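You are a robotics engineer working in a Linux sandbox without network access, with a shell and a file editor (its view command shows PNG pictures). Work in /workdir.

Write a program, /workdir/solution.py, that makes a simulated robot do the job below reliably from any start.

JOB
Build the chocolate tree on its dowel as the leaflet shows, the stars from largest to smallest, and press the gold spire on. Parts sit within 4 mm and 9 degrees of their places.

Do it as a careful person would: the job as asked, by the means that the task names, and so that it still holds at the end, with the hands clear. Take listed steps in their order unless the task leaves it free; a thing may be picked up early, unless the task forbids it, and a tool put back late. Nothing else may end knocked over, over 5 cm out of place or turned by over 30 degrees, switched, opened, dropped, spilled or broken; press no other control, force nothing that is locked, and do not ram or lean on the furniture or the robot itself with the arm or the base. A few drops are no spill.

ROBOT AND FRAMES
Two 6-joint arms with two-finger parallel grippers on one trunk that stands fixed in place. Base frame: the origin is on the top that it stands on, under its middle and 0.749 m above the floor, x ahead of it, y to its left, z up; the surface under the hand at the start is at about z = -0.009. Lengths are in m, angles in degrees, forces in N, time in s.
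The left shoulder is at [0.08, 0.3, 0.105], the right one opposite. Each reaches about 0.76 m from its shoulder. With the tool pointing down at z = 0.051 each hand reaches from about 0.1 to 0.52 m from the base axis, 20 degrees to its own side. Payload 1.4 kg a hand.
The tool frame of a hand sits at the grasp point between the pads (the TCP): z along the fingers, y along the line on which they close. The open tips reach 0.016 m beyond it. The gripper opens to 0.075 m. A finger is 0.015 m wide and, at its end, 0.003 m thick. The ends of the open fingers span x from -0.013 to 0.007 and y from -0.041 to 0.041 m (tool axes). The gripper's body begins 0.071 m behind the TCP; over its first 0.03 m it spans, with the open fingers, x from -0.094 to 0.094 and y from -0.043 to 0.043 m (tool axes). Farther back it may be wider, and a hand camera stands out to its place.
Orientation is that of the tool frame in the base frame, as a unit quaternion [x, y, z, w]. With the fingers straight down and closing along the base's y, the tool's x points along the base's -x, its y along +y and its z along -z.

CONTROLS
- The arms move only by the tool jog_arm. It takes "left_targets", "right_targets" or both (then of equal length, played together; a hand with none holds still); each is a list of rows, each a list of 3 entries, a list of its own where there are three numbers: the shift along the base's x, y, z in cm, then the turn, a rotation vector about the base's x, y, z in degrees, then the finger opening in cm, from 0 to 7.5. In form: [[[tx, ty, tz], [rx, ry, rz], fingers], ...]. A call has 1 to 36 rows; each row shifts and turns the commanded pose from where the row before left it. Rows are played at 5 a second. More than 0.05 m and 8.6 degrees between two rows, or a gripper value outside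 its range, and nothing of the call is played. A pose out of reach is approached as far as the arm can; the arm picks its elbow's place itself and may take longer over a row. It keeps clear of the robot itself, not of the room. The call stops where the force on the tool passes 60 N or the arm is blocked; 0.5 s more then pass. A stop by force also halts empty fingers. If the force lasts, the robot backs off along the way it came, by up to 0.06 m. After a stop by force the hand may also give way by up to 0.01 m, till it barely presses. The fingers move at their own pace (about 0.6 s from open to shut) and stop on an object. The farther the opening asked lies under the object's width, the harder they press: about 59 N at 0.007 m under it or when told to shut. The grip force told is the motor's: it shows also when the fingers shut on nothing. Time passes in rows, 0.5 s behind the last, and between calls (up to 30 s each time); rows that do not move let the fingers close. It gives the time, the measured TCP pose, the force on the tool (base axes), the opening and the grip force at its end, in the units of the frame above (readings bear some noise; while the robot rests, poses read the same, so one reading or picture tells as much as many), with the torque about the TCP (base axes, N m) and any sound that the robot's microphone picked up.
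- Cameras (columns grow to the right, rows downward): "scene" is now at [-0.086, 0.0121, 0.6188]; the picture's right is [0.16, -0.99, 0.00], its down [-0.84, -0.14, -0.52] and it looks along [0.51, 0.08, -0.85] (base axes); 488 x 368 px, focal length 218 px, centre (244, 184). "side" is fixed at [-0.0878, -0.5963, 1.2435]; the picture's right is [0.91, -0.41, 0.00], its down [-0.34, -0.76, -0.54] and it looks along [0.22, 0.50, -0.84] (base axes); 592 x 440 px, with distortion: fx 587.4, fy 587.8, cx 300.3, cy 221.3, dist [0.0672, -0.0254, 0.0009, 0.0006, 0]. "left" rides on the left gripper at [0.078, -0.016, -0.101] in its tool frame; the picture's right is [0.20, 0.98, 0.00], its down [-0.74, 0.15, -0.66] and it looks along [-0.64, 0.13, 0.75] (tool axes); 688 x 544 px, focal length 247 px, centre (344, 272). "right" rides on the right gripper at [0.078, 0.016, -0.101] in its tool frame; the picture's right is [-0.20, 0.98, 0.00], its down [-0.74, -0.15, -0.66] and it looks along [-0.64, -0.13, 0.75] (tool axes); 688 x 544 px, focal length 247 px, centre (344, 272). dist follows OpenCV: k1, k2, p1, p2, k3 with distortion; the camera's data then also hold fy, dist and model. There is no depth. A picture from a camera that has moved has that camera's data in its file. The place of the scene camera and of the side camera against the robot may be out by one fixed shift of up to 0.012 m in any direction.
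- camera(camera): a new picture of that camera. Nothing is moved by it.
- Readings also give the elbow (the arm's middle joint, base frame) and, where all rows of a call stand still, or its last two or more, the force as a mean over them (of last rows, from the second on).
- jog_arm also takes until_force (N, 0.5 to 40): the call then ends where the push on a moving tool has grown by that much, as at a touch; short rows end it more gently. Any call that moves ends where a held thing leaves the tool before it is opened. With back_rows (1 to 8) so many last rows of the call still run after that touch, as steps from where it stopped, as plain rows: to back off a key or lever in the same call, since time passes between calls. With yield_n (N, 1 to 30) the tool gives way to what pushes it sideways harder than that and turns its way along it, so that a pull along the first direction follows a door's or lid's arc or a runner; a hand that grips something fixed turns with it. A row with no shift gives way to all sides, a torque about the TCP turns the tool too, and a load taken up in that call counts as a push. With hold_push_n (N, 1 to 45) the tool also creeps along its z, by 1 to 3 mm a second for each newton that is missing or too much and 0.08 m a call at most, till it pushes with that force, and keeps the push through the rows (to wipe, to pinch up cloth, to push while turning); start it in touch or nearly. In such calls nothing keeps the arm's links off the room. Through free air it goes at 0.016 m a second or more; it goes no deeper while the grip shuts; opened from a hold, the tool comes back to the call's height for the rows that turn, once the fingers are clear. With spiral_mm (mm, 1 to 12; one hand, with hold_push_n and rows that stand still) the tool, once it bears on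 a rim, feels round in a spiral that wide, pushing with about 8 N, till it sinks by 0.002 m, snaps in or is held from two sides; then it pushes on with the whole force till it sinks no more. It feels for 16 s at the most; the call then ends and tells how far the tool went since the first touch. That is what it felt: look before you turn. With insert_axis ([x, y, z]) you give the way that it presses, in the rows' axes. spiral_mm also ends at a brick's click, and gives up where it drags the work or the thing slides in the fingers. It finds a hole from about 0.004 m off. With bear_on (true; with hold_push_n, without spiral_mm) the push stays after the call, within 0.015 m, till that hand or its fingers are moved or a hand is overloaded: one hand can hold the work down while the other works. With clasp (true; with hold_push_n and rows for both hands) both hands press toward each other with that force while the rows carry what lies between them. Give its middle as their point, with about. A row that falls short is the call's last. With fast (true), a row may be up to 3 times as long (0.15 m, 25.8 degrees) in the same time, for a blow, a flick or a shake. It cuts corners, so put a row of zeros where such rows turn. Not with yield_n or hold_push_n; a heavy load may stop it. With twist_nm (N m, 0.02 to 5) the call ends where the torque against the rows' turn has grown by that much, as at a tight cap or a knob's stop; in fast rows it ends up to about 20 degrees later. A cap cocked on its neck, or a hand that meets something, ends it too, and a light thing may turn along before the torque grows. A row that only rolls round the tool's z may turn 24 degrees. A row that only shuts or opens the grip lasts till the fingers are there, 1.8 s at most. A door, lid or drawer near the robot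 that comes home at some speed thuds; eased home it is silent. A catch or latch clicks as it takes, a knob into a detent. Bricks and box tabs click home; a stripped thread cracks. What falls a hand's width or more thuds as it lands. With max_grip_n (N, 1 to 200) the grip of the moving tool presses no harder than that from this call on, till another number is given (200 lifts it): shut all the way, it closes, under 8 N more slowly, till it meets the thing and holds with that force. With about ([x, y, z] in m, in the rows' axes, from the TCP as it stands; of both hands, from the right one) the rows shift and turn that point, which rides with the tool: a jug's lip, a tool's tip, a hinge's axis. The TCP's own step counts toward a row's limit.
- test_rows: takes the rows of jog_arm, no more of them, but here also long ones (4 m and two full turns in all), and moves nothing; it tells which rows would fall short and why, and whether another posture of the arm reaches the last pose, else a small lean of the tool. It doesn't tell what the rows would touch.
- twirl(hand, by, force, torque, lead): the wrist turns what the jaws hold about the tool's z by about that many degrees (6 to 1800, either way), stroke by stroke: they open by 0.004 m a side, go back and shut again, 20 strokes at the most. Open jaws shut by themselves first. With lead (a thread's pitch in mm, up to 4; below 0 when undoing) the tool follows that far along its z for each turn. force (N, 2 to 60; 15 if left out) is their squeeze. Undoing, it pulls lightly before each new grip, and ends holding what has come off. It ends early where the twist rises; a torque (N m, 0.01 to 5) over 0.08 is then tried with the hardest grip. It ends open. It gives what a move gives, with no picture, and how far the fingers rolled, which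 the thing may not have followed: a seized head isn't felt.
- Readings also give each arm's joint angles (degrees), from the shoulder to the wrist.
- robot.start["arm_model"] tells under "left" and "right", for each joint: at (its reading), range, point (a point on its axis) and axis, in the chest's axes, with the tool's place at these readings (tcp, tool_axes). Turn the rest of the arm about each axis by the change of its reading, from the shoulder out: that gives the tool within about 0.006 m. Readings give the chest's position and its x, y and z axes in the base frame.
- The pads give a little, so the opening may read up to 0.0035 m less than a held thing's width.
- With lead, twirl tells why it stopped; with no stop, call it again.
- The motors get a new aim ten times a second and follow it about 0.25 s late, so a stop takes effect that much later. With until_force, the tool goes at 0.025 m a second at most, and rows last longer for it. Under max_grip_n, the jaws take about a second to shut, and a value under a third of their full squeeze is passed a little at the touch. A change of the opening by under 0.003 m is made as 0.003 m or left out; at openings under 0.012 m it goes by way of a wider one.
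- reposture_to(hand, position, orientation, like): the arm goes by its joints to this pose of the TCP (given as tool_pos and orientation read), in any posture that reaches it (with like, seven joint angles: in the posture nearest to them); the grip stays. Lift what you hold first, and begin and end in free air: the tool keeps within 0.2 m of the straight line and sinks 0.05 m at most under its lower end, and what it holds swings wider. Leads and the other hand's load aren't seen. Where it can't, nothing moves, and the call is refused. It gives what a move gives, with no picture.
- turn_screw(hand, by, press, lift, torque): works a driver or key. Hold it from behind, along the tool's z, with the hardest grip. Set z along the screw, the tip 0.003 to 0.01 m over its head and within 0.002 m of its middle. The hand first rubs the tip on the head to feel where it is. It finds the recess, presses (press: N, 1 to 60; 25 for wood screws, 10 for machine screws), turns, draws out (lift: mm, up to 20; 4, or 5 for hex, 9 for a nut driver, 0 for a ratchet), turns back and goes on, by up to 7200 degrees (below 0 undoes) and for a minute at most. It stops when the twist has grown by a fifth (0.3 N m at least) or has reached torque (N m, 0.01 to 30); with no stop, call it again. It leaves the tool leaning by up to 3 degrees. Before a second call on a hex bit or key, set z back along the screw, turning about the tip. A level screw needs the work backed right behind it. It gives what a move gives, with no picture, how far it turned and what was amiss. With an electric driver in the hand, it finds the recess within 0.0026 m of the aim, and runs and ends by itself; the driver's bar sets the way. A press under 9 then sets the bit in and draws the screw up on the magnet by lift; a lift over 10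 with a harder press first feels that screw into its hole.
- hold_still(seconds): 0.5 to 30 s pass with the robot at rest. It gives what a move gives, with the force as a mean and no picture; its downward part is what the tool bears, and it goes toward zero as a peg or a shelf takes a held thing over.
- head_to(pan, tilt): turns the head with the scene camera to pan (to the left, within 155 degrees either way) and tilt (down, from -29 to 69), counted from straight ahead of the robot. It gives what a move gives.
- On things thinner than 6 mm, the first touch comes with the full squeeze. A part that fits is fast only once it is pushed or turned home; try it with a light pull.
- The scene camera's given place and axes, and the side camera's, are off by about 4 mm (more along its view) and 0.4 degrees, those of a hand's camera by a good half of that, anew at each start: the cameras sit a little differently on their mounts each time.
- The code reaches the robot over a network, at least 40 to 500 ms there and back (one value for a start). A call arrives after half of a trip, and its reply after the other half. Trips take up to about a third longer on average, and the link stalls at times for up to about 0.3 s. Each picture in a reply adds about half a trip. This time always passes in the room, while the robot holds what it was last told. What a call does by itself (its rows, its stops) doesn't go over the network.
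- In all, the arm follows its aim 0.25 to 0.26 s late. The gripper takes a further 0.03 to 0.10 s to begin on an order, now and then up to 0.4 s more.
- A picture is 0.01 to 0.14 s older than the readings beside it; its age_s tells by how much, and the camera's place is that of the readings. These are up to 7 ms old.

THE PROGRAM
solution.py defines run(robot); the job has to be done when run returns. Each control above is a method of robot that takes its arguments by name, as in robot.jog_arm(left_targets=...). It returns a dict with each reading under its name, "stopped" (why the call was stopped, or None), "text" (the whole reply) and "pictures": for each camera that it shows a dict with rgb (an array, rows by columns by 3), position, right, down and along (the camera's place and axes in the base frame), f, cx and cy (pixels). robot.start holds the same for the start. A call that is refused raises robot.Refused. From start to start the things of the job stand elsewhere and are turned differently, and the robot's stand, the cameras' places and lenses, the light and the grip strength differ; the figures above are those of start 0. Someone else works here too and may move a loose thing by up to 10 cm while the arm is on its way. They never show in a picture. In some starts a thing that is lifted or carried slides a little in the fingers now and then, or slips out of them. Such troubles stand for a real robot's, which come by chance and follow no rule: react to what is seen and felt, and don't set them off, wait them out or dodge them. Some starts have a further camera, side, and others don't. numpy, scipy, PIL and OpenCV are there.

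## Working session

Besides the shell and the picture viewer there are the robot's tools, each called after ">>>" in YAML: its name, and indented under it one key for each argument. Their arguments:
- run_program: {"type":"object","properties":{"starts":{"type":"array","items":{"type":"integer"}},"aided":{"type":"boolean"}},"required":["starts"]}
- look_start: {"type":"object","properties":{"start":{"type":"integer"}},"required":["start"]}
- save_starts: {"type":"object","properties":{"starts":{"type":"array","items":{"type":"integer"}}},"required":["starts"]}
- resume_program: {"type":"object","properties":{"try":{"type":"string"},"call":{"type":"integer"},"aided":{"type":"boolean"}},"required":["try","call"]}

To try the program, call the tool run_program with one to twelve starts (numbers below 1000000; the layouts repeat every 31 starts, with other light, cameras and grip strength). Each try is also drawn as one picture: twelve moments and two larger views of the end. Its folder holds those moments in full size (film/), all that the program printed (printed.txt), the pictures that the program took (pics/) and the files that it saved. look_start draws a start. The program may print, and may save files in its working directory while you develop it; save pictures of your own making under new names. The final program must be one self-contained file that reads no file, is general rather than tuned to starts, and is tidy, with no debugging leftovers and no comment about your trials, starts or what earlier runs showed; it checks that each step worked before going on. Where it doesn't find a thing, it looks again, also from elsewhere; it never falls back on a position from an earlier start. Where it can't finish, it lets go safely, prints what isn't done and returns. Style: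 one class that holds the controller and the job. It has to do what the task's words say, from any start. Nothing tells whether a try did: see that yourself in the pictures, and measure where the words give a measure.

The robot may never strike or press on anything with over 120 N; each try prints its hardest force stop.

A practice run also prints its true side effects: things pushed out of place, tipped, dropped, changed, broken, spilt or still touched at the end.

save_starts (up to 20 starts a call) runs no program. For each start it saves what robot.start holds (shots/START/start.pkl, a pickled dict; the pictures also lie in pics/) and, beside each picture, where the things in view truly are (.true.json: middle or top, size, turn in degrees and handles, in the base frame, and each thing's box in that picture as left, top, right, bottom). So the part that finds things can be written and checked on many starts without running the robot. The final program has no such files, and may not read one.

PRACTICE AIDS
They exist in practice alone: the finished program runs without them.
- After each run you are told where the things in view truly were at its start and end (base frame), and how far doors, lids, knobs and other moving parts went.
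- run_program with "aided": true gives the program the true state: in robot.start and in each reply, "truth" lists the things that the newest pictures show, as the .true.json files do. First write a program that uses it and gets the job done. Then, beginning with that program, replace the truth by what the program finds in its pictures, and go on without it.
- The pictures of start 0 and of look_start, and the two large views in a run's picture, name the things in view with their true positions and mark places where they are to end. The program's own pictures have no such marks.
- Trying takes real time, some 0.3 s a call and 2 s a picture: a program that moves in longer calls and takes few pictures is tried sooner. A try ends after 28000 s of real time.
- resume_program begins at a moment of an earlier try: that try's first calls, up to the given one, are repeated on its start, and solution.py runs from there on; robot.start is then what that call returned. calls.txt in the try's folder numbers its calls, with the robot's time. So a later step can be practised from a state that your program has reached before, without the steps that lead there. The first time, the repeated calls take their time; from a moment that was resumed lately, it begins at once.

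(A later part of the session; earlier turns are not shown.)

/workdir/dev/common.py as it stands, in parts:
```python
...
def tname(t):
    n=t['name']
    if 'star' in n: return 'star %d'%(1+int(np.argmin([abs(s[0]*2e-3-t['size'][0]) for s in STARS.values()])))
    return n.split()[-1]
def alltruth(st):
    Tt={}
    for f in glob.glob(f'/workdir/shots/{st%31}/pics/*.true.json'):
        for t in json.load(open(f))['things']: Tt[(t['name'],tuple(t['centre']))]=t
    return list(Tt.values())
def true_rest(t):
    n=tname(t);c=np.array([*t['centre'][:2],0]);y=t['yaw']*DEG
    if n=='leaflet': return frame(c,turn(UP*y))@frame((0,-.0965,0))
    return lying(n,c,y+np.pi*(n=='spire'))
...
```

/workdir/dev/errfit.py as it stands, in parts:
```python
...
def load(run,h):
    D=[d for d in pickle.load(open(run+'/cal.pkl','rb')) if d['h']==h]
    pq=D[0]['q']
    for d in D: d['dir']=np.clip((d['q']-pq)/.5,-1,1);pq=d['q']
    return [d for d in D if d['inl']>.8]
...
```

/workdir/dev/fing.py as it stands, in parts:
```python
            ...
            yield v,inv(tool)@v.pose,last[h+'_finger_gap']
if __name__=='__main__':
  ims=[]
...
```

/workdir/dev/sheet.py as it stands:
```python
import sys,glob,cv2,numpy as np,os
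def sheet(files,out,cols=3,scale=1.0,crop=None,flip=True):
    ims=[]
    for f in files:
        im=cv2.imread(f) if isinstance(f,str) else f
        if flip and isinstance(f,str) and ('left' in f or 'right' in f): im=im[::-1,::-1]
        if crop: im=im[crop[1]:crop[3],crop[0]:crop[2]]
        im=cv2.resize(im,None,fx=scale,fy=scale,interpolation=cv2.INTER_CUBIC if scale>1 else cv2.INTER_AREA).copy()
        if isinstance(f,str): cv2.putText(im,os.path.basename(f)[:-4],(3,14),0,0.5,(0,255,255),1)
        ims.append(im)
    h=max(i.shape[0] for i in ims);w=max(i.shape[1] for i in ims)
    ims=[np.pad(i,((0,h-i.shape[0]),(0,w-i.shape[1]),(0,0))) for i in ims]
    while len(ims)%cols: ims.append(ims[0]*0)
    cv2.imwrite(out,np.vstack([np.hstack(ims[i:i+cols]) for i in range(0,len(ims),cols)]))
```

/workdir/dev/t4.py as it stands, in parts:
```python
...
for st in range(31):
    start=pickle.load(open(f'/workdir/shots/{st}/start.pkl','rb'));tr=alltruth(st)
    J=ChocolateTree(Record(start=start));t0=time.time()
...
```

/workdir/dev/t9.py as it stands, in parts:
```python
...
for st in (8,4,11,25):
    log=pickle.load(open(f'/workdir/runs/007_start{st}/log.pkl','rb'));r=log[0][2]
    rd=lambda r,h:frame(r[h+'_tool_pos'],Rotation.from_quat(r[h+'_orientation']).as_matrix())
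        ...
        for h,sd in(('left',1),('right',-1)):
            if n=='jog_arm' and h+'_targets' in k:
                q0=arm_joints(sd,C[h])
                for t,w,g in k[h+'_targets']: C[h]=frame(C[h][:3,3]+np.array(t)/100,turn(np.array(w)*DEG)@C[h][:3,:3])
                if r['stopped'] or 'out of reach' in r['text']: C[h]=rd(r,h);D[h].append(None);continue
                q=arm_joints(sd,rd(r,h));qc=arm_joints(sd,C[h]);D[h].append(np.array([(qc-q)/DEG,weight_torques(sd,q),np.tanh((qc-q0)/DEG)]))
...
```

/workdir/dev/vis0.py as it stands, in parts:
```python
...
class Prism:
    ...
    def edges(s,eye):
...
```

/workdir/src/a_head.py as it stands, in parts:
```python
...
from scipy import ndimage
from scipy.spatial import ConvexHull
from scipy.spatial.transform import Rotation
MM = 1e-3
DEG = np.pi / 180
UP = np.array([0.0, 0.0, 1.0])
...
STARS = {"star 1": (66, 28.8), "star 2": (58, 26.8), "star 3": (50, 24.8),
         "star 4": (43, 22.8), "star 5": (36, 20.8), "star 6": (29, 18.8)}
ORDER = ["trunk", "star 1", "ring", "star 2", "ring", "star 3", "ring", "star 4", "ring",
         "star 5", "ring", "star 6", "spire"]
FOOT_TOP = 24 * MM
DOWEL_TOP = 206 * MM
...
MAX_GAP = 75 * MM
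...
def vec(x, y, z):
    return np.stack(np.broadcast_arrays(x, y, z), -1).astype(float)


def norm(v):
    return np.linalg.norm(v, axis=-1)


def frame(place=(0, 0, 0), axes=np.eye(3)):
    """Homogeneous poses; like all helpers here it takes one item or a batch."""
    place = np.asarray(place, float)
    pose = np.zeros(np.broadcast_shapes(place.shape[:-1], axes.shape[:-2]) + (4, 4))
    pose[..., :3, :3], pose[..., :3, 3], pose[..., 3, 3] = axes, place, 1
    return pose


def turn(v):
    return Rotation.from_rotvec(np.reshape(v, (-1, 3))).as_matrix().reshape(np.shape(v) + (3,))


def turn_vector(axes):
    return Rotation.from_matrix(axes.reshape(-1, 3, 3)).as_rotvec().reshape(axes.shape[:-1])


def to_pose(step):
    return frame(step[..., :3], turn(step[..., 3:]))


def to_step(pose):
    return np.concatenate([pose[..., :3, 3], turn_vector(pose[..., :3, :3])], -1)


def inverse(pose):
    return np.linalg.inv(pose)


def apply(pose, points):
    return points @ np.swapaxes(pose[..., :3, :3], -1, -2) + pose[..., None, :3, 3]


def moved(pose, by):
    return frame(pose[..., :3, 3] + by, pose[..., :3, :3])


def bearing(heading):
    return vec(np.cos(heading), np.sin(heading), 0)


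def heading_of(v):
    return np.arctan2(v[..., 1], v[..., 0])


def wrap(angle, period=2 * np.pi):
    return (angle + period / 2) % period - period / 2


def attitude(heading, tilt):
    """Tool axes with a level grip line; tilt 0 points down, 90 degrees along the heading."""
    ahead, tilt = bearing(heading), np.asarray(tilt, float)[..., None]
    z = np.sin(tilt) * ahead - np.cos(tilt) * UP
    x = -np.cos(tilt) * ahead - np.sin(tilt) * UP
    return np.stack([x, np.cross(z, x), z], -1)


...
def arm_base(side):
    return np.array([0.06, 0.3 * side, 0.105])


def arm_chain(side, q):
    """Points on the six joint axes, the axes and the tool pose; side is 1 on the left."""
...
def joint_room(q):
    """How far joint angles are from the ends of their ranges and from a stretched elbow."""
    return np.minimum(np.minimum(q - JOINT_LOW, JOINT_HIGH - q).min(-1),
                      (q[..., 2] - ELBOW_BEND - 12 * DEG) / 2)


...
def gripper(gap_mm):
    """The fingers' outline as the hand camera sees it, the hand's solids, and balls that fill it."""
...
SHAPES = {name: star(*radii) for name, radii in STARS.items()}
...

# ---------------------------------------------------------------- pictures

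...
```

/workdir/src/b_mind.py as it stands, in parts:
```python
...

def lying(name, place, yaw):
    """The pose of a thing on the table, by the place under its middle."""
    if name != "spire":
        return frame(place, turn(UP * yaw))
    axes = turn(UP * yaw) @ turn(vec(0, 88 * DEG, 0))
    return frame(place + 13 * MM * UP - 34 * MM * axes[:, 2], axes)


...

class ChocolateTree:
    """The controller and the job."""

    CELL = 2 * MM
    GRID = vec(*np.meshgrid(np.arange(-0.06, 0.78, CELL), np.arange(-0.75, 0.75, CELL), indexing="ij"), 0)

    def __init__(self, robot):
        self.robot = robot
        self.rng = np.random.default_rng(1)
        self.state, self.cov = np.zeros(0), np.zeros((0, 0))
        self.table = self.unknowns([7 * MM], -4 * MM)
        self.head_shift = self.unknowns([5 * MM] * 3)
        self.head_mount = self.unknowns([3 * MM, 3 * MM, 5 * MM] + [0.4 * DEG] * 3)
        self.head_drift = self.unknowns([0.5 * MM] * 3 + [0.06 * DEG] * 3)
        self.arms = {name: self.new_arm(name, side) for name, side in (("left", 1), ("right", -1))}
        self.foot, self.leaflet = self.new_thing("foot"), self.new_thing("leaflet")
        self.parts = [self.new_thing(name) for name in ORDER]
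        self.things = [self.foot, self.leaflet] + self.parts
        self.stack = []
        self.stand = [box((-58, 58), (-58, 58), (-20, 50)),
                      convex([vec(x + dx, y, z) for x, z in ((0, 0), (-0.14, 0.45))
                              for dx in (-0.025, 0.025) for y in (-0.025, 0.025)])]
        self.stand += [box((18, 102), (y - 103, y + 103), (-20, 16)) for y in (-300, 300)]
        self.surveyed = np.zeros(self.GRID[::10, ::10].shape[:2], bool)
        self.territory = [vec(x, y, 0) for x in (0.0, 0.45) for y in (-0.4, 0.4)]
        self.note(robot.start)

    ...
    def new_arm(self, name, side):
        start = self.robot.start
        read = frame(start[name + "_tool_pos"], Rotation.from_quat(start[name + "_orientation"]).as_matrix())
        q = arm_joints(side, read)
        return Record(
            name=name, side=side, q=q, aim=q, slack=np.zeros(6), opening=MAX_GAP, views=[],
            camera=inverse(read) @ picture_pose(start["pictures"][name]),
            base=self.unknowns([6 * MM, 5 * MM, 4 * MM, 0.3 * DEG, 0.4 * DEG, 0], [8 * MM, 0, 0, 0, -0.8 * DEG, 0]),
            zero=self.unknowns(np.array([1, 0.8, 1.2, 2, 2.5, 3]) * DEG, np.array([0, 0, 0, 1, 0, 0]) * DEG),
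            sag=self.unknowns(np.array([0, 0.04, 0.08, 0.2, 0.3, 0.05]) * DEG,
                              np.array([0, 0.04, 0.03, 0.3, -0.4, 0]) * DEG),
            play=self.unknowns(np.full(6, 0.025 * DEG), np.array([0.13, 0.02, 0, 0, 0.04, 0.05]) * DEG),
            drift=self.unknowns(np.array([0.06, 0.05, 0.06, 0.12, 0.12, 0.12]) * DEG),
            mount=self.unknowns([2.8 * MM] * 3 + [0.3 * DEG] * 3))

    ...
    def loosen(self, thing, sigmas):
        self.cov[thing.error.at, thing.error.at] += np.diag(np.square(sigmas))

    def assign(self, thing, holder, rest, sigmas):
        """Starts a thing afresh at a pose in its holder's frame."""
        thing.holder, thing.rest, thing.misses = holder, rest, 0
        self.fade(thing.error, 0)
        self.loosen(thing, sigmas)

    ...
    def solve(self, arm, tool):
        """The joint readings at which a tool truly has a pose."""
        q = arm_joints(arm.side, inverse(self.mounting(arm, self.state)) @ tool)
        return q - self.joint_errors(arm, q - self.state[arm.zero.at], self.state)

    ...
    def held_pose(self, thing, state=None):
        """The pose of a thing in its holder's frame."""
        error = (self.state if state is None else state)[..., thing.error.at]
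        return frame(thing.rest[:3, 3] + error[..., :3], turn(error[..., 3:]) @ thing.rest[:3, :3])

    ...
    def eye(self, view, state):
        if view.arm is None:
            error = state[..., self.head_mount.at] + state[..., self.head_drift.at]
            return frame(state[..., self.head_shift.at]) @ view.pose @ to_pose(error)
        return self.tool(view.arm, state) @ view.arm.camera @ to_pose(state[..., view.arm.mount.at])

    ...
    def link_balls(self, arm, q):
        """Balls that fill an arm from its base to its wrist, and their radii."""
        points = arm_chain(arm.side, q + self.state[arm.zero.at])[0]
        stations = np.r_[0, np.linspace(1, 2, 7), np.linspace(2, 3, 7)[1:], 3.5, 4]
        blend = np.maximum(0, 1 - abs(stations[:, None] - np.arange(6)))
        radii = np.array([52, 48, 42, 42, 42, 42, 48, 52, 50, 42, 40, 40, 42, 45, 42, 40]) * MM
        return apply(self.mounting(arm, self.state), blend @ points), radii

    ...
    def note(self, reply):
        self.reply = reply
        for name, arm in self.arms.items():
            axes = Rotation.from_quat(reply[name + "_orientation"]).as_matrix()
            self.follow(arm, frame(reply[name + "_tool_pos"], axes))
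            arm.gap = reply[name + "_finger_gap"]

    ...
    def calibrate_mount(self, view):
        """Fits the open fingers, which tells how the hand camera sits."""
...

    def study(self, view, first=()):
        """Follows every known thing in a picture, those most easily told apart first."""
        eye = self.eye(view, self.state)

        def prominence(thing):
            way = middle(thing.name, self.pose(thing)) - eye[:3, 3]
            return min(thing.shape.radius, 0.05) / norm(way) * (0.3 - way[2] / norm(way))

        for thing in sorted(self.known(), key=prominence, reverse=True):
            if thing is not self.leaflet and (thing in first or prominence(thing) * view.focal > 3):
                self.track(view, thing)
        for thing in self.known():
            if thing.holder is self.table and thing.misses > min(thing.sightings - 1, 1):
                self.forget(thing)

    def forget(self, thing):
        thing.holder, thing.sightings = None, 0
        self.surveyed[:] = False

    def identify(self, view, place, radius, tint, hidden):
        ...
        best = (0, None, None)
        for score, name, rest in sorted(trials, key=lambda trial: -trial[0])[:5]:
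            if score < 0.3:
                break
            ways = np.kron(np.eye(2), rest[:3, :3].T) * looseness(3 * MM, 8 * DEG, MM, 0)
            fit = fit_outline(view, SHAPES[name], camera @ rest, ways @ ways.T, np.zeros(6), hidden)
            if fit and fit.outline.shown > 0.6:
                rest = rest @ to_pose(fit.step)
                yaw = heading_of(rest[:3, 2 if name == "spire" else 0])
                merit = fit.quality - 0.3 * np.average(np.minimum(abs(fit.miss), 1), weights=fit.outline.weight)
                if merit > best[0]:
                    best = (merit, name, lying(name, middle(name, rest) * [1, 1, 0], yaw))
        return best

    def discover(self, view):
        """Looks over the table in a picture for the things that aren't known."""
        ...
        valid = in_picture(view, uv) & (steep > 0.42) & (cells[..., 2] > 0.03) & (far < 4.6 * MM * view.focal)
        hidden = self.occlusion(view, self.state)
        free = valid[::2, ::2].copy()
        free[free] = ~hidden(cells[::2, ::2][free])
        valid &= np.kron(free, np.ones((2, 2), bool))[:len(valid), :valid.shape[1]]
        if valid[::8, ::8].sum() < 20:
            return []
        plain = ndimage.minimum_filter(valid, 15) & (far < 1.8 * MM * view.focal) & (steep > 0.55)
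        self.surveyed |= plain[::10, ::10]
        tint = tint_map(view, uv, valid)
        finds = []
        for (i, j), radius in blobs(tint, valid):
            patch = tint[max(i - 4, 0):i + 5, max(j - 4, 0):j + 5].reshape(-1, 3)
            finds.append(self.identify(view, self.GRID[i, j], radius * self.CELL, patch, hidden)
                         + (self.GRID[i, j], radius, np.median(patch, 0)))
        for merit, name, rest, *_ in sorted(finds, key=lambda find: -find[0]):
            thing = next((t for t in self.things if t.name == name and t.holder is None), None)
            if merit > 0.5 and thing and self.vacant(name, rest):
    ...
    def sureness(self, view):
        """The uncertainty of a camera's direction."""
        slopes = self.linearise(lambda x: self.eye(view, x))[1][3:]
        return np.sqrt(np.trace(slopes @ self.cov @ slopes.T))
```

```bash
cd /workdir && cat >> src/a_head.py <<'E'


# ---------------------------------------------------------------- grips

def lying(name, place, yaw):
    """The pose of a thing on the table, by the place under its middle."""
    if name != "spire":
        return frame(place, turn(np.multiply.outer(yaw, UP)))
    axes = turn(np.multiply.outer(yaw, UP)) @ turn(vec(0, 88 * DEG, 0))
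    return frame(place + 13 * MM * UP - 34 * MM * axes[..., 2], axes)


def middle(name, pose):
    return apply(pose, UP[None] * SHAPES[name].height / 2)[..., 0, :]


def yaw_of(name, pose):
    return heading_of(pose[..., :3, 2 if name == "spire" else 0])


def grip_width(name):
    """A star is held by two neighbouring tips, so that the hand stays clear of the dowel."""
    if name in STARS:
        return (STARS[name][0] + 4) * MM
    return 23.4 * MM if name == "spire" else 2 * SHAPES[name].radius


def grip_headings(name, pose):
    if name in STARS:
        return yaw_of(name, pose) + np.arange(30, 360, 60) * DEG
    if name == "spire":
        return yaw_of(name, pose) + np.array([0, np.pi])
    return np.arange(0, 360, 15) * DEG


def grip_pose(name, pose, floor, heading, tilt):
    """The tool pose that takes a thing with the fingertips just above the floor it lies on."""
    centre, lead = pose[:3, 3], (10 * np.sin(tilt) - np.cos(tilt)) * MM
    if name in STARS:
        lead = lead + (0.866 * STARS[name][0] - 2.2) * MM
        heading = heading + wrap(yaw_of(name, pose) + 30 * DEG - heading, 60 * DEG)
    elif name == "spire":
        centre = centre + 10 * MM * pose[:3, 2]
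        if pose[2, 2] < 0.5:
            heading = heading + wrap(yaw_of(name, pose) - heading, np.pi)
    height = floor + (7 * abs(np.sin(tilt)) + 16 * np.cos(tilt) + 2.5) * MM
    place = centre * [1, 1, 0] - np.expand_dims(lead, -1) * bearing(heading) + np.multiply.outer(height, UP)
    return frame(place, attitude(heading, tilt))


def upright_pose(held, place, heading, yaw=None):
    """The tool pose that stands a held part upright on a place, a star at a yaw if one is given."""
    axes = attitude(heading, np.arctan2(-held[0, 2], -held[2, 2]))
    axes = turn(np.cross(axes @ held[:3, 2], UP)) @ axes
    if yaw is not None:
        axes = turn(np.multiply.outer(wrap(yaw - heading_of(axes @ held[:3, 0]), 60 * DEG), UP)) @ axes
    return frame(place - axes @ held[:3, 3], axes)


def headroom(held):
    """How much dowel may stand above a held part's underside before it meets the gripper's body."""
    (x, _, z), (sine, _, cosine) = held[:3, 3], -held[:3, 2]
    way = (z + 66 * MM) / max(cosine, 0.01)
    passes = (x - way * sine + 94 * MM) * cosine < -6 * MM
    return DOWEL_TOP if passes or cosine < 0.1 else way - 4 * MM * abs(sine) / cosine


def eased(count):
    return (1 - np.cos(np.arange(1, count + 1) * np.pi / count)) / 2


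def looseness(shift, yaw, lift=0.2 * MM, tilt=0.2 * DEG):
    return np.array([shift, shift, lift, tilt, tilt, yaw])
E
python - <<'E'
s=open('/workdir/src/b_mind.py').read()
a=s.index('def lying(');b=s.index('class ChocolateTree')
tint=s[:a].strip('\n');s='\n\n'+s[b:]
h=open('/workdir/src/a_head.py').read()
h=h.replace('# ---------------------------------------------------------------- grips',tint+'\n\n\n# ---------------------------------------------------------------- grips')
h=h.replace("from scipy.spatial import ConvexHull","from scipy.sparse.csgraph import dijkstra\nfrom scipy.spatial import ConvexHull")
open('/workdir/src/a_head.py','w').write(h)
s=s.replace('''        self.surveyed = np.zeros(self.GRID[::10, ::10].shape[:2], bool)
''','''        self.spots = self.GRID[::10, ::10].reshape(-1, 3)
        reach = np.min([norm((self.spots - arm_base(side))[:, :2]) for side in (1, -1)], 0)
        self.prospect = np.clip((0.72 - reach) / 0.15, 0, 1) * np.clip((0.7 - abs(self.spots[:, 1])) / 0.15, 0, 1)
        self.prospect *= self.spots[:, 0] > 0
        self.interest = self.prospect.copy()
''')
s=s.replace("        self.surveyed |= plain[::10, ::10]\n","        self.interest[plain[::10, ::10].ravel()] *= 0.25\n")
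s=s.replace('''        thing.holder, thing.sightings = None, 0
        self.surveyed[:] = False
''','''        """Gives a thing up as lost, to be looked for around its last place first."""
        away = norm((self.spots - self.pose(thing)[:3, 3])[:, :2])
        self.interest = np.maximum(self.interest, self.prospect * 0.05 + np.exp(-(away / 0.13) ** 2))
        thing.holder, thing.sightings = None, 0
''')
s=s.replace("opening=MAX_GAP, views=[],","opening=MAX_GAP, views=[], load=None,")
s=s.replace('''                yaw = heading_of(rest[:3, 2 if name == "spire" else 0])
''','').replace("lying(name, middle(name, rest) * [1, 1, 0], yaw))","lying(name, middle(name, rest) * [1, 1, 0], yaw_of(name, rest)))")
s=s.replace("    def study(self, view, first=()):","    def study(self, view):").replace("if thing is not self.leaflet and (thing in first or prominence(thing) * view.focal > 3):","if thing is not self.leaflet and prominence(thing) * view.focal > 3:")
s=s.replace("return min(thing.shape.radius, 0.05) / norm(way) * (0.3 - way[2] / norm(way))","return min(thing.shape.radius, 0.05) / norm(way) * (0.3 + abs(way[2]) / norm(way))")
open('/workdir/src/b_mind.py','w').write(s)
E
cat > src/c_job.py <<'E'

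    def look(self, arm):
        """Takes and studies a picture of a hand camera."""
        view = self.view_of(self.robot.camera(camera=arm.name)["pictures"][arm.name], arm)
        if len(arm.views) < 3 and arm.gap > 60 * MM and arm.load is None:
            self.calibrate_mount(view)
        arm.views.append(arm.q)
        self.study(view)
        if len(self.known()) < len(self.things) and self.sureness(view) < 1.2 * DEG:
            self.discover(view)
        return view

    def overview(self, thing):
        """Finds the foot or the leaflet with the head camera, turning the head until it does."""
        for pan, tilt in ((0, 52), (25, 42), (-25, 50), (10, 62), (45, 50)):
            self.note(self.robot.head_to(pan=pan, tilt=tilt))
            if self.locate(self.view_of(self.robot.camera(camera="scene")["pictures"]["scene"], None), thing):
                return True
        return False

    # ------------------------------------------------------------ keeping clear

    def other(self, arm):
        return next(a for a in self.arms.values() if a is not arm)

    def balls(self, arm, q, opening, load=None):
        """Balls round an arm's links, hand and load, for a batch of joint readings."""
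        local = gripper(round(opening / MM)).balls
        if load is not None:
            rim = load.shape.edges[::len(load.shape.edges) // 50, :3]
            local = np.r_[local, np.c_[apply(self.held_pose(load), rim), np.full(len(rim), 2 * MM)]]
        links, radii = self.link_balls(arm, q)
        return np.concatenate([links, apply(self.tool(arm, q=q), local[:, :3])], -2), np.r_[radii, local[:, 3]]

    def clearance(self, arm, q, opening, load=None, but=(), table=True, far=0.06):
        """The room round an arm at each of a batch of joint readings, up to far."""
        centres, radii = self.balls(arm, q, opening, load)
        body, body_radii = centres[:, :5], radii[:5]
        centres, radii = centres[:, 6:], radii[6:]
        room = np.full(centres.shape[:2], far)
        if table:
            room = np.minimum(room, centres[..., 2] - radii - self.level())
        fence = ConvexHull(np.array(self.territory)[:, :2]).equations
        room = np.minimum(room, 0.15 - (centres[..., :2] @ fence[:, :2].T + fence[:, 2]).max(-1) - radii)
        solids = [(t.shape.pieces, self.pose(t), 12 * MM * (t is self.leaflet)) for t in self.known()
                  if t is not load and not any(t is b for b in but)]
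        for pieces, pose, doubt in solids + [(self.stand, np.eye(4), 6 * MM)]:
            local = apply(inverse(pose), centres)
            for piece in pieces:
                near = norm(local - piece.centre) < piece.radius + radii + far
                depth = (local[near] @ piece.planes[:, :3].T + piece.planes[:, 3]).max(-1)
                room[near] = np.minimum(room[near], depth - doubt - np.broadcast_to(radii, near.shape)[near])
        own = norm(centres[:, 10:, None] - body[:, None]) - radii[10:, None] - body_radii
        mate = self.other(arm)
        others, other_radii = self.balls(mate, mate.q, mate.opening)
        bulky = other_radii > 8 * MM
        across = np.sqrt(np.maximum((centres ** 2).sum(-1)[..., None] - 2 * centres @ others[bulky].T
                                    + (others[bulky] ** 2).sum(-1), 0)) - radii[:, None] - other_radii[bulky]
        return np.min([room.min(1), own.min((1, 2)) - 5 * MM, across.min((1, 2)) - 20 * MM], 0)

    def route(self, arm, goal):
        """Joint readings to pass through on a clear way to a goal; a load is carried low."""
        ends = np.array([arm.q, goal])
        tools = self.tool(arm, q=ends)[self.rng.integers(2, size=160)]
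        inward = (arm_base(arm.side) - tools[:, :3, 3]) * [1, 1, 0]
        shifts = self.rng.uniform([0, -0.05, 0], [0.6, 0.05, 0.24], (160, 3))
        heights = np.minimum(tools[:, 2, 3] + shifts[:, 2] * self.rng.choice([-0.7, 0.3, 1], 160), 0.36)
        places = tools[:, :3, 3] * [1, 1, 0] + inward * shifts[:, :1] + np.cross(UP, inward) * 6 * shifts[:, 1:2]
        tipping = turn(np.outer(self.rng.choice([0, 0, -25 * DEG, 25 * DEG], 160), [0, 1, 0]))
        vias = self.solve(arm, frame(places + np.outer(heights, UP), tools[:, :3, :3] @ tipping))
        vias = np.r_[vias, np.c_[vias[::-1, :1], vias[:, 1:]][::2]]
        nodes = np.r_[ends, vias[joint_room(vias) > 4 * DEG]]
        margin = 22 * MM if len(arm.views) > 3 else 40 * MM
        room = self.clearance(arm, nodes, arm.opening, arm.load)
        keep = np.r_[0, 1, 2 + np.flatnonzero(room[2:] > margin + 5 * MM)[:70]]
        nodes, room = nodes[keep], np.minimum(room[keep] - 3 * MM, margin)
        points = self.tool(arm, q=nodes)[:, :3, 3]
        cost = norm(points - points[:, None]) + 0.1 * norm(nodes - nodes[:, None]) + 0.08
        tested = set()
        for _ in range(250):
            lengths, before = dijkstra(cost, directed=False, indices=0, return_predecessors=True)
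            if lengths[1] > 100:
                break
            path = [1]
            while path[0]:
                path.insert(0, before[path[0]])
            for a, b in zip(path, path[1:]):
                if (a, b) not in tested:
                    tested.add((a, b))
                    way = np.linspace(nodes[a], nodes[b], int(norm(nodes[b] - nodes[a]) / (2.5 * DEG)) + 3)
                    if self.clearance(arm, way, arm.opening, arm.load, far=margin).min() < min(room[a], room[b]):
                        cost[a, b] = cost[b, a] = 1000
                        break
            else:
                return nodes[path[1:]]
        raise RuntimeError(f"no clear way for the {arm.name} arm")

    # ------------------------------------------------------------ moving

    def rows(self, arm, aims):
        poses = arm_chain(arm.side, np.vstack([arm.aim, aims]))[2]
        shifts = np.diff(poses[:, :3, 3], axis=0) * 100
        turns = turn_vector(poses[1:, :3, :3] @ np.swapaxes(poses[:-1, :3, :3], 1, 2)) / DEG
        return [[s.tolist(), t.tolist(), min(arm.opening * 100, 7.5)] for s, t in zip(shifts, turns)]

    def drive(self, arm, aims, **options):
        """Plays joint aims as rows; raises if the arm is stopped or loses its load."""
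        for chunk in np.array_split(aims, (len(aims) - 1) // 36 + 1):
            reply = self.robot.jog_arm(**{arm.name + "_targets": self.rows(arm, chunk)}, **options)
            self.note(reply)
            trouble = reply["stopped"] or ("out of reach" in reply["text"] and "a pose was out of reach")
            arm.aim = arm.q if trouble else chunk[-1]
            if arm.load is not None and arm.opening == 0 and arm.gap < arm.held_gap - 8 * MM:
                name = arm.load.name
                self.forget(arm.load)
                arm.load = None
                raise RuntimeError(f"the {name} slipped out of the fingers")
            if trouble:
                raise RuntimeError(f"the {arm.name} arm was stopped: {trouble}")

    def paced(self, arm, start, goal, stride):
        """Joint aims from a start to a goal, eased in and out, the tool going a stride a row at most."""
        poses = arm_chain(arm.side, np.linspace(start, goal, 21))[2]
        steps = to_step(inverse(poses[:-1]) @ poses[1:])
        count = int(32 * max(norm(steps[:, :3]).max() / stride, norm(steps[:, 3:]).max() / (8 * DEG))) + 1
        return start + np.outer(eased(count), goal - start)

    def travel(self, arm, tool):
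        """Takes a tool to a pose by a clear way."""
        goal = self.solve(arm, tool)
        if joint_room(goal) < DEG:
            raise RuntimeError(f"a pose is out of the {arm.name} arm's reach")
        stops = np.vstack([arm.aim, self.route(arm, goal)])
        stride = 45 * MM if arm.load is None else 30 * MM
        legs = [self.paced(arm, a, b, stride) for a, b in zip(stops, stops[1:])]
        aims = np.vstack([np.vstack([leg, leg[-1]]) for leg in legs])
        trial = self.rows(arm, aims[::-(len(aims) // 36 + 1)][::-1])
        if "fall short" in self.robot.test_rows(**{arm.name + "_targets": trial})["text"]:
            raise RuntimeError(f"the {arm.name} arm can't follow its way")
        self.drive(arm, aims)

    def glide(self, arm, tool, stride=15 * MM):
        """Takes a tool straight to a pose nearby, keeping the lead that its aim has."""
        start = self.tool(arm)
        step = to_step(inverse(start) @ tool)
        count = int(1.6 * max(norm(step[:3]) / stride, norm(step[3:]) / (5 * DEG))) + 1
        way = self.solve(arm, start @ to_pose(np.outer(eased(count), step) * [0, 0, 0, 1, 1, 1]
                                              + np.outer(eased(count), step) * [1, 1, 1, 0, 0, 0]))
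        if joint_room(way).min() < min(0, joint_room(arm.q)):
            raise RuntimeError(f"a pose is out of the {arm.name} arm's reach")
        aims = way + np.clip(arm.aim - arm.q, -1.5 * DEG, 1.5 * DEG)
        self.drive(arm, np.vstack([aims, aims[-1]]))

    def settle(self, arm, tool, tolerance=0.6 * MM, point=np.zeros(3), tries=5):
        """Corrects the aim by the readings until a point of the tool rests where it should."""
        target = apply(tool, point[None])[0]
        for _ in range(tries):
            now = self.tool(arm)
            askew = norm(to_step(inverse(now) @ tool)[3:]) > 0.7 * DEG
            if norm(apply(now, point[None])[0] - target) < tolerance and not askew:
                return
            axes = (tool if askew else now)[:3, :3]
            change = self.solve(arm, frame(target - axes @ point, axes)) - arm.q
            self.drive(arm, [arm.aim + 0.75 * np.clip(change, -2 * DEG, 2 * DEG)])

    def fingers(self, arm, opening, **options):
        arm.opening = min(opening, MAX_GAP)
        self.drive(arm, [arm.aim] * 2, **options)

    def park(self, arm):
        """Folds an arm back over its own side, away from the tree."""
        headings = arm.side * np.array([15, 35, 55, -5]) * DEG
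        tools = frame(arm_base(arm.side) * [1, 1, 0] + 0.2 * bearing(headings) + 0.3 * UP,
                      attitude(headings, np.full(4, 30 * DEG)))
        if self.foot.holder is not None:
            away = norm((tools[:, :3, 3] - self.pose(self.foot)[:3, 3])[:, :2])
            tools = tools[np.argsort(-np.minimum(away, 0.25), kind="stable")]
        if norm(self.tool(arm)[:3, 3] - tools[0, :3, 3]) > 30 * MM:
            self.travel(arm, tools[0])

    # ------------------------------------------------------------ looking round

    def viewpoints(self, arm, targets, distances, tilts=(-10, 50), count=900):
        """Random clear tool poses whose camera has one of the targets in the open part of its picture."""
        rng = self.rng
        targets = targets[rng.integers(len(targets), size=count)]
        headings = heading_of(targets - arm_base(arm.side)) + rng.normal(size=count) * 40 * DEG
        axes = attitude(headings, rng.uniform(*tilts, count) * DEG) @ arm.camera[:3, :3]
        rays = vec(rng.uniform(-0.6, 0.6, count), rng.uniform(-0.75, -0.25, count), 1)
        rays *= (rng.uniform(*distances, count) / norm(rays))[:, None]
        tools = frame(targets - (axes @ rays[..., None])[..., 0], axes) @ inverse(arm.camera)
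        q = self.solve(arm, tools)
        fine = np.flatnonzero((joint_room(q) > 8 * DEG) & (tools[:, 2, 3] > 0.11))[:250]
        fine = fine[self.clearance(arm, q[fine], arm.opening, arm.load) > 50 * MM] if len(fine) else fine
        return tools[fine], q[fine]

    @staticmethod
    def in_sight(arm, tools, points, farthest):
        """For each tool pose and point, whether the hand camera would see it past the gripper."""
        seen = apply(inverse(tools @ arm.camera), points)
        u, v = np.moveaxis(seen[..., :2] / np.maximum(seen[..., 2:], MM), -1, 0)
        return (abs(u) < 1.25) & (abs(v) < 1) & ((v < -0.2) | (abs(u) > 0.8)) & (norm(seen) < farthest)

    def visit(self, arm, tools, scores):
        """Goes to the best of some poses that can be reached; tells whether there was one."""
        for k in np.argsort(-scores)[:4]:
            try:
                self.travel(arm, tools[k])
                return True
            except RuntimeError:
                if norm(arm.aim - arm.q) == 0:
                    self.park(arm)
        return False

    def survey_options(self, arm):
        """Views for an arm, rated by the unsearched table and the landmarks they show, and by novelty."""
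        chances = self.interest / self.interest.sum()
        marks = np.array([middle(t.name, self.pose(t)) for t in self.known() if t is not self.leaflet])
        new = len(arm.views) < 2 and self.foot.holder is not None
        targets = self.pose(self.foot)[None, :3, 3] + 0.05 * UP if new else np.r_[
            self.spots[self.rng.choice(len(chances), 30, p=chances)], marks]
        tools, q = self.viewpoints(arm, targets, (0.2, 0.38), (-10, 40))
        eyes = (tools @ arm.camera)[:, None, :3, 3]
        shown = self.in_sight(arm, tools, self.spots, 0.44) & (eyes[..., 2] > 0.58 * norm(eyes - self.spots))
        novelty = np.min([norm((q - past) * [0.5, 0.7, 0.7, 1, 1, 0.7]) for past in arm.views + [arm.q]], 0)
        scores = np.sqrt(self.in_sight(arm, tools, marks, 0.4).sum(1)) * (0.3 + np.minimum(novelty, 1))
        if len(self.known()) < len(self.things):
            scores = 0.3 * scores + 6 * (shown @ chances) * (scores > 0 if len(arm.views) < 5 else 1)
        return Record(arm=arm, tools=tools, scores=scores, shown=shown)

    def survey(self, options):
        if not self.visit(options.arm, options.tools, options.scores):
            return
        self.interest[options.shown[options.scores.argmax()]] *= 0.4
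        self.look(options.arm)

    def search(self, wanted, most=14):
        """Looks over the table from ever new places until wanted() gives what it is after."""
        for _ in range(most):
            if wanted():
                break
            options = max(map(self.survey_options, self.arms.values()), key=lambda o: o.scores.max(initial=-1))
            self.park(self.other(options.arm))
            self.survey(options)
        return wanted()

    def inspect(self, arm, thing, tries=3):
        """Looks at a thing from new places; gives its fit once it is seen."""
        for _ in range(tries):
            if thing.holder is None:
                return None
            target = middle(thing.name, self.pose(thing))[None]
            tools, q = self.viewpoints(arm, target, (0.16, 0.3), (0, 60))
            down = (tools @ arm.camera)[:, :3, 3] - target
            scores = np.minimum(norm(q - arm.q), 0.6) - 2 * norm(down) - 2 * abs(down[:, 2] / norm(down) - 0.6)
            if self.visit(arm, tools, scores) and id(thing) in (view := self.look(arm)).fits:
                return view.fits[id(thing)]
        return None

    def watch(self, arm):
        """Sets the free arm's camera on the dowel's tip from the side; gives that arm if it could."""
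        mate, tip = self.other(arm), self.dowel(DOWEL_TOP)
        tools, q = self.viewpoints(mate, tip[None], (0.2, 0.42), (30, 75))
        sight = (tools @ mate.camera)[:, :3, 3] - tip
        tool = self.tool(arm)
        ahead = np.cross(tool[:3, 1], UP)
        scores = (norm(np.cross(sight, ahead)[:, 2:]) - 0.5 * abs(sight[:, 2]) + 0.2 * sight @ ahead) / norm(sight)
        scores -= 2 * norm(sight) + 0.1 * norm(q - mate.q)
        apart = norm((tools[:, :3, 3] - tip)[:, :2]) > 0.14
        return mate if self.visit(mate, tools[apart], scores[apart]) else None

    # ------------------------------------------------------------ planning

    def dowel(self, height):
        return self.pose(self.foot)[:3, 3] + height * UP

    def seat(self):
        """The height above the table at which the next part comes to rest."""
        return FOOT_TOP + sum(part.shape.height for part in self.stack)

    def due_yaw(self, name):
        """The yaw at which the next star has its tips over the notches of the one below."""
        yaws = np.array([yaw_of(t.name, self.pose(t)) for t in self.stack if t.name in STARS])
        if name not in STARS or not len(yaws):
            return None
        yaws = yaws + 30 * DEG * np.arange(len(yaws), 0, -1)
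        return yaws[-1] + wrap(yaws - yaws[-1], 60 * DEG).mean() / 2

    def burden(self, arm, tools, opening, but, offsets, least=2 * MM):
        """How awkward a batch of tool poses is, shifted by each offset; infinite where one can't be had."""
        q = np.array([self.solve(arm, moved(tools, offset)) for offset in offsets])
        spare = joint_room(q).min(0)
        cost = np.where(spare > 3 * DEG, np.maximum(0, 1 - spare / (18 * DEG)) ** 2 * 3, np.inf)
        cost += 0.3 * (q[0, :, 4] - np.pi / 2) ** 2 + 0.1 * q[0, :, 5] ** 2
        fine = np.isfinite(cost)
        if fine.any():
            room = self.clearance(arm, q[[0, -1]][:, fine].reshape(-1, 6), opening, None, but, False, 15 * MM)
            room = room.reshape(2, -1).min(0)
            cost[fine] += np.where(room > least, 3 * (1 - room / (15 * MM)) ** 2, np.inf)
        return cost

    def grips(self, part, pose):
        """Every way to take a part that lies at a pose, with its cost."""
        tilts = np.arange(-20, 51, 5) * DEG
        headings, tilts = (a.ravel() for a in np.meshgrid(grip_headings(part.name, pose), tilts))
        tools = grip_pose(part.name, pose, self.level(), headings, tilts)
        ways = []
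        for arm in self.arms.values():
            costs = self.burden(arm, tools, min(grip_width(part.name) + 12 * MM, MAX_GAP), [part],
                                [0 * UP, self.HOVER * UP])
            ways += [Record(arm=arm, heading=headings[k], tilt=tilts[k], held=inverse(tools[k]) @ pose,
                            cost=costs[k]) for k in np.flatnonzero(np.isfinite(costs))]
        return ways

    def threading(self, arm, part, held):
        """The best heading at which an arm can thread a part that it holds so, and its cost."""
        tilt = np.arctan2(-held[0, 2], -held[2, 2])
        lowest = max(self.seat(), DOWEL_TOP - headroom(held))
        fall = lowest - self.seat()
        if tilt < -5 * DEG or fall > (3 * MM if part.name in STARS else 75 * MM):
            return 0, np.inf
        tools = upright_pose(held, self.dowel(lowest), np.arange(-180, 180, 10) * DEG, self.due_yaw(part.name))
        rise = DOWEL_TOP + self.APPROACH - lowest
        costs = self.burden(arm, tools, grip_width(part.name), [part, self.foot] + self.stack,
                            [0 * UP, rise * UP / 2, rise * UP], 8 * MM)
        best = costs.argmin()
        comfort = (tilt - (85 if part.name == "spire" else 35) * DEG) / (25 * DEG)
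        return heading_of(np.cross(tools[best, :3, 1], UP)), costs[best] + (fall / 0.04) ** 2 + comfort ** 2

    def direct(self, part, pose, known):
        """The cheapest way to take a part from a pose and thread it; known keeps threadings once worked out."""
        best = Record(cost=np.inf)
        for way in self.grips(part, pose):
            key = way.arm.name, round(np.arctan2(-way.held[0, 2], -way.held[2, 2]) / DEG)
            if key not in known:
                known[key] = self.threading(way.arm, part, way.held)[1]
            way.cost += known[key]
            best = min(best, way, key=lambda w: w.cost)
        return best

    def free_spots(self, part):
        """Places between the things where a part can lie in the open, the roomiest in the middle first."""
        spots = self.spots[(abs(self.spots[:, 1]) < 0.42) & (abs(self.spots[:, 0] - 0.33) < 0.19)]
        spots = spots + self.level() * UP
        room = np.full(len(spots), 0.06 + part.shape.radius)
        for thing in self.known():
            if thing is not part and thing.holder is self.table:
                local = apply(inverse(self.pose(thing)), spots + 8 * MM * UP)
                for piece in thing.shape.pieces:
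                    room = np.minimum(room, (local @ piece.planes[:, :3].T + piece.planes[:, 3]).max(1))
        room -= max(part.shape.radius, part.shape.height / 2)
        order = np.argsort(0.12 * norm(spots - [0.33, 0, 0]) - room + self.rng.uniform(0, 0.03, len(spots)))
        return spots[order[room[order] > 15 * MM]]

    def put_down_pose(self, part, held, spot, heading):
        """The tool pose that lays a held part on a spot, and the pose of the part then."""
        if part.name != "spire":
            tool = upright_pose(held, spot, heading)
            return tool, tool @ held
        level = inverse(held) if held[0, 2] < 0 else None
        backward = np.cross(held[:3, 2], [0, 1, 0])[2] > 0
        del level
        up = np.cross(held[:3, 2], [0, 1, 0]) * (-1 if backward else 1)
        axes = attitude(heading, np.arctan2(-up[0], -up[2]))
        axes = turn(np.cross(axes @ held[:3, 2], UP) * 2 * DEG) @ axes
        tool = frame(spot + 13 * MM * UP - axes @ middle("spire", held), axes)
        return tool, tool @ held

    def plan(self, part):
        """How to get a part onto the dowel: a grip, with a spot to put it down first where that helps."""
        known = {}
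        best = self.direct(part, self.pose(part), known)
        best.spot = None
        if best.cost < self.DETOUR + 1.5:
            return best
        grips = sorted(self.grips(part, self.pose(part)), key=lambda w: w.cost + (w.tilt - 25 * DEG) ** 2)
        spots, headings = self.free_spots(part), np.arange(-180, 180, 20) * DEG
        for count, spot in enumerate(spots[:60] if grips else []):
            if count > 10 and best.cost < np.inf:
                break
            way = grips[min(int(self.rng.exponential(count / 3)), len(grips) - 1)]
            tools, poses = self.put_down_pose(part, way.held, spot, headings)
            costs = self.burden(way.arm, tools, min(grip_width(part.name) + 12 * MM, MAX_GAP), [part],
                                [0 * UP, self.HOVER * UP], 6 * MM)
            order = np.argsort(costs)[:1 if part.name in ("ring", "trunk") else 18:3]
            for k in order[np.isfinite(costs[order])]:
                cost = self.DETOUR + way.cost + costs[k] / 2 + self.direct(part, poses[k], known).cost
                if cost < best.cost:
                    best = Record(**{**vars(way), "cost": cost, "spot": spot, "bearing": headings[k]})
        if best.cost == np.inf:
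            raise RuntimeError(f"no way was found to bring the {part.name} to the dowel")
        return best

    # ------------------------------------------------------------ the steps of the job

    def confirm(self, arm, thing):
        """Looks at a thing from where the arm is; raises if it isn't there."""
        if id(thing) not in self.look(arm).fits:
            if thing.holder is self.table:
                thing.misses += 1
                self.inspect(arm, thing, 2)
            raise RuntimeError(f"the {thing.name} isn't where it was")

    def pick(self, part, way, floor=0.0):
        arm, name = way.arm, part.name

        def goal(lift):
            return grip_pose(name, self.pose(part), self.level() + floor + lift, way.heading, way.tilt)

        arm.opening = min(grip_width(name) + 12 * MM, MAX_GAP)
        self.travel(arm, goal(self.HOVER))
        planned = goal(0)
        self.confirm(arm, part)
        room = self.clearance(arm, self.solve(arm, goal(0))[None], arm.opening, None, [part], False)[0]
        if norm(goal(0)[:3, 3] - planned[:3, 3]) > 15 * MM or room < MM:
            raise RuntimeError(f"things have moved round the {name}")
        above = (25 * MM if name == "spire" else part.shape.height) + 3 * MM
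        self.glide(arm, goal(above))
        self.settle(arm, goal(above), MM)
        self.confirm(arm, part)
        self.settle(arm, goal(above))
        self.glide(arm, goal(MM), 8 * MM)
        self.settle(arm, goal(0), 0.8 * MM, tries=3)
        held = inverse(self.tool(arm)) @ self.pose(part)
        self.fingers(arm, 0, max_grip_n=40 if name in STARS or name == "spire" else 25)
        if not -8 * MM < arm.gap - grip_width(name) < 3 * MM:
            self.fingers(arm, grip_width(name) + 12 * MM)
            self.glide(arm, goal(self.HOVER))
            raise RuntimeError(f"the grip on the {name} went wrong")
        held[1, 3] = 0
        arm.load, arm.held_gap = part, arm.gap
        self.assign(part, arm, held, [MM, 0.5 * MM, MM, DEG, 1.5 * DEG, DEG])

    def release(self, arm, holder, rest, sigmas):
        part, arm.load = arm.load, None
        self.fingers(arm, arm.gap + 12 * MM)
        self.assign(part, holder, rest, sigmas)

    def put_down(self, arm, spot, heading):
        part = arm.load

        def goal(lift):
            return self.put_down_pose(part, self.held_pose(part), spot * [1, 1, 0] + (self.level() + lift) * UP,
                                      heading)[0]

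        self.travel(arm, goal(self.HOVER))
        self.loosen(part, self.CREEP)
        self.look(arm)
        if self.clearance(arm, self.solve(arm, goal(0))[None], arm.gap + 12 * MM, part, (), False)[0] < 2 * MM:
            raise RuntimeError(f"the spot for the {part.name} isn't free")
        self.glide(arm, goal(5 * MM))
        self.settle(arm, goal(0.3 * MM), MM, tries=3)
        pose = self.pose(part)
        self.release(arm, self.table, lying(part.name, middle(part.name, pose) * [1, 1, 0], yaw_of(part.name, pose)),
                     looseness(2 * MM, 3 * DEG * (part.name not in ("ring", "trunk"))))
        self.glide(arm, moved(self.tool(arm), self.HOVER * UP))
        self.confirm(arm, part)

    def offset(self, part):
        """Where a held part's hole is, from the dowel's tip."""
        return self.pose(part)[:3, 3] - self.dowel(DOWEL_TOP)

    def thread(self, arm):
        """Sets the held part on the dowel, lowers it and lets it go."""
        part = arm.load
        heading, cost = self.threading(arm, part, self.held_pose(part))
        if cost == np.inf:
            raise RuntimeError(f"the {part.name} can't be threaded as it is held")
        yaw = self.due_yaw(part.name)

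        def goal(height):
            return upright_pose(self.held_pose(part), self.dowel(height), heading, yaw)

        def go(height, tolerance=0.5 * MM, tries=5):
            self.glide(arm, goal(height), 10 * MM)
            self.settle(arm, goal(height), tolerance, self.held_pose(part)[:3, 3], tries)

        self.travel(arm, goal(DOWEL_TOP + self.APPROACH))
        self.loosen(part, self.CREEP)
        self.confirm(arm, self.foot)
        mate = self.watch(arm)
        for _ in range(4):
            for _ in range(3):
                go(DOWEL_TOP + 4 * MM)
                for viewer in filter(None, (mate, arm)):
                    self.look(viewer)
                if norm(self.offset(part)[:2]) < 1.2 * MM:
                    break
            self.settle(arm, goal(DOWEL_TOP + 4 * MM), 0.5 * MM, self.held_pose(part)[:3, 3])
            self.glide(arm, goal(DOWEL_TOP - 7 * MM), 4 * MM)
            self.loosen(part, 2 * self.CREEP)
            self.loosen(self.foot, looseness(0.7 * MM, 0, 0, 0))
            self.look(arm)
            if self.offset(part)[2] < -3.5 * MM:
                break
        else:
            go(DOWEL_TOP + self.APPROACH, 3 * MM)
            raise RuntimeError(f"the {part.name} didn't go onto the dowel")
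        lowest = max(self.seat() + 1.5 * MM, DOWEL_TOP - headroom(self.held_pose(part)))
        now = DOWEL_TOP + self.offset(part)[2]
        for height in np.linspace(now, lowest, int((now - lowest) / (30 * MM)) + 2)[1:]:
            go(height, 1.2 * MM, 2)
            if DOWEL_TOP + self.offset(part)[2] > height + 5 * MM:
                break
        seated = inverse(self.pose(self.foot)) @ self.pose(part)
        self.release(arm, self.foot, frame(self.seat() * UP, turn(heading_of(seated[:3, 0]) * UP)),
                     looseness(0.3 * MM, 3 * DEG, 0.3 * MM, 0.3 * DEG))
        self.loosen(self.foot, looseness(1.5 * MM, DEG, 0, 0))
        self.withdraw(arm)

    def withdraw(self, arm):
        """Takes open fingers away from the tree."""
        tool = self.tool(arm)
        back = np.cross(UP, tool[:3, 1])
        self.glide(arm, moved(tool, 18 * MM * UP))
        for way, rise in ((0.06, 0.06), (0.06, 0.02), (0.04, 0.02), (0.02, 0.02)):
            goal = moved(tool, way * back + rise * UP)
            q = self.solve(arm, goal)
            if joint_room(q) > 2 * DEG and self.clearance(arm, q[None], arm.opening, None, [self.foot])[0] > 5 * MM:
                return self.glide(arm, goal)

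    def next_part(self, name):
        """The part of a kind that lies nearest to the tree, if one is known."""
        loose = [t for t in self.parts if t.name == name and t.holder is self.table]
        return min(loose, key=lambda t: norm(self.pose(t)[:3, 3] - self.dowel(0)), default=None)

    def add(self, name):
        """One try at putting a part on the tree; tells whether it sits there."""
        if self.foot.holder is None and not self.overview(self.foot):
            raise RuntimeError("the foot can't be found")
        part = self.search(lambda: self.next_part(name))
        if part is None:
            raise RuntimeError(f"the {name} can't be found")
        for arm in self.arms.values():
            self.park(arm)
        way = self.plan(part)
        arm = way.arm
        self.pick(part, way)
        self.glide(arm, moved(self.tool(arm), self.HOVER * UP))
        self.look(arm)
        if way.spot is not None:
            self.put_down(arm, way.spot, way.bearing)
            return False
        self.thread(arm)
        self.stack.append(part)
        if id(part) not in self.look(arm).fits and not self.inspect(arm, part):
            print(f"The {name} isn't seen on the tree.")
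        return True

    def get_bearings(self):
        view = self.view_of(self.robot.start["pictures"]["scene"], None)
        for thing in (self.foot, self.leaflet):
            if not self.locate(view, thing) and not self.overview(thing):
                raise RuntimeError(f"the {thing.name} can't be found")
        self.territory.append(self.dowel(0))
        for arm in self.arms.values():
            self.park(arm)
        for arm in self.arms.values():
            for _ in range(6):
                self.survey(self.survey_options(arm))
            self.park(arm)
        self.search(lambda: len(self.known()) == len(self.things), 8)

    HOVER, APPROACH, DETOUR = 50 * MM, 25 * MM, 3.0
    CREEP = np.array([0.4 * MM, 0.15 * MM, 0.4 * MM, 0.3 * DEG, 0.8 * DEG, 0.3 * DEG])

    def run(self):
        self.get_bearings()
        for name in ORDER:
            for _ in range(6):
                try:
                    if self.add(name):
                        break
                except RuntimeError as trouble:
                    print(f"Trying again: {trouble}.")
                    if any(arm.load for arm in self.arms.values()):
                        return
            else:
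                return


def run(robot):
    ChocolateTree(robot).run()
E
cat > dev/dry2.py <<'E'
"""Kinematic dry run with perfect perception"""
from common import *
class Fake:
    def __init__(s,start): s.start=start;s.now={k:v for k,v in start.items() if k!='pictures'};s.now['text']='';s.n=0;s.rows=0;s.J=None
    def jog_arm(s,**k):
        s.now=dict(s.now);s.n+=1
        for h,sd in(('left',1),('right',-1)):
            for t,w,g in k.get(h+'_targets',[]):
                assert norm(t)<5 and norm(w)<8.6 and 0<=g<=7.5,(t,w,g);s.rows+=1
                s.now[h+'_tool_pos']=np.array(s.now[h+'_tool_pos'])+np.array(t)/100
                R=Rotation.from_rotvec(np.radians(w))*Rotation.from_quat(s.now[h+'_orientation']);s.now[h+'_orientation']=R.as_quat()
                s.now[h+'_finger_gap']=g/100 if g else grip_width(s.J.cur)-.002
        return s.now
    def test_rows(s,**k): s.n+=1;return dict(text='')
    def head_to(s,**k): return s.now
class Dry(ChocolateTree):
    def look(s,arm):
        s.pics+=1;arm.views.append(arm.q)
        if len(arm.views)==2: s.reveal()
        return Record(fits={id(t):1 for t in s.things})
    def reveal(s):
        for t in s.tr:
            th=next((x for x in s.parts if x.name==tname(t) and x.holder is None),None)
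            if th and not s.done: s.assign(th,s.table,true_rest(t),np.zeros(6));s.territory.append(th.rest[:3,3])
        s.done=1
    def view_of(s,*a): return None
    def locate(s,v,th): s.assign(th,s.table,true_rest([t for t in s.tr if tname(t)==th.name][0]),np.zeros(6));return True
    def plan(s,part):
        t0=time.time();s.cur=part.name;w=super().plan(part);s.log.append('%s%s%.0f/%.0f%s'%(part.name.replace('star ','s')[:2],w.arm.name[0].upper(),w.tilt/DEG,w.cost,'>' if w.spot is not None else ''));s.tp+=time.time()-t0;return w
    def watch(s,arm):
        m=super().watch(arm)
        if not m: s.log.append('nowatch')
        return m
def layout(st):
    tr=alltruth(st)
    for f in glob.glob(f'/workdir/runs/007_start{st}/log.pkl'): tr=pickle.load(open(f,'rb'))[0][2]['truth']
    return tr
if __name__=='__main__':
  for st in [int(a) for a in sys.argv[1:]] or range(31):
    start=pickle.load(open(f'/workdir/shots/{st}/start.pkl','rb'));R=Fake(start);J=R.J=Dry(R);J.tr=layout(st);J.log=[];J.pics=J.tp=J.done=0;t0=time.time()
    try: J.run()
    except RuntimeError as e: print('FAIL',e)
    print(st,len(J.tr),'stack',len(J.stack),'%.0fs plan %.0fs calls %d rows %d pics %d'%(time.time()-t0,J.tp,R.n,R.rows,J.pics),*J.log,flush=True)
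E
timeout 560 python dev/dry2.py 8 0 1
```

```text
FAIL a pose is out of the left arm's reach
8 15 stack 0 0s plan 0s calls 0 rows 0 pics 0
FAIL a pose is out of the left arm's reach
0 15 stack 0 0s plan 0s calls 0 rows 0 pics 0
FAIL a pose is out of the left arm's reach
1 15 stack 0 0s plan 0s calls 0 rows 0 pics 0
```

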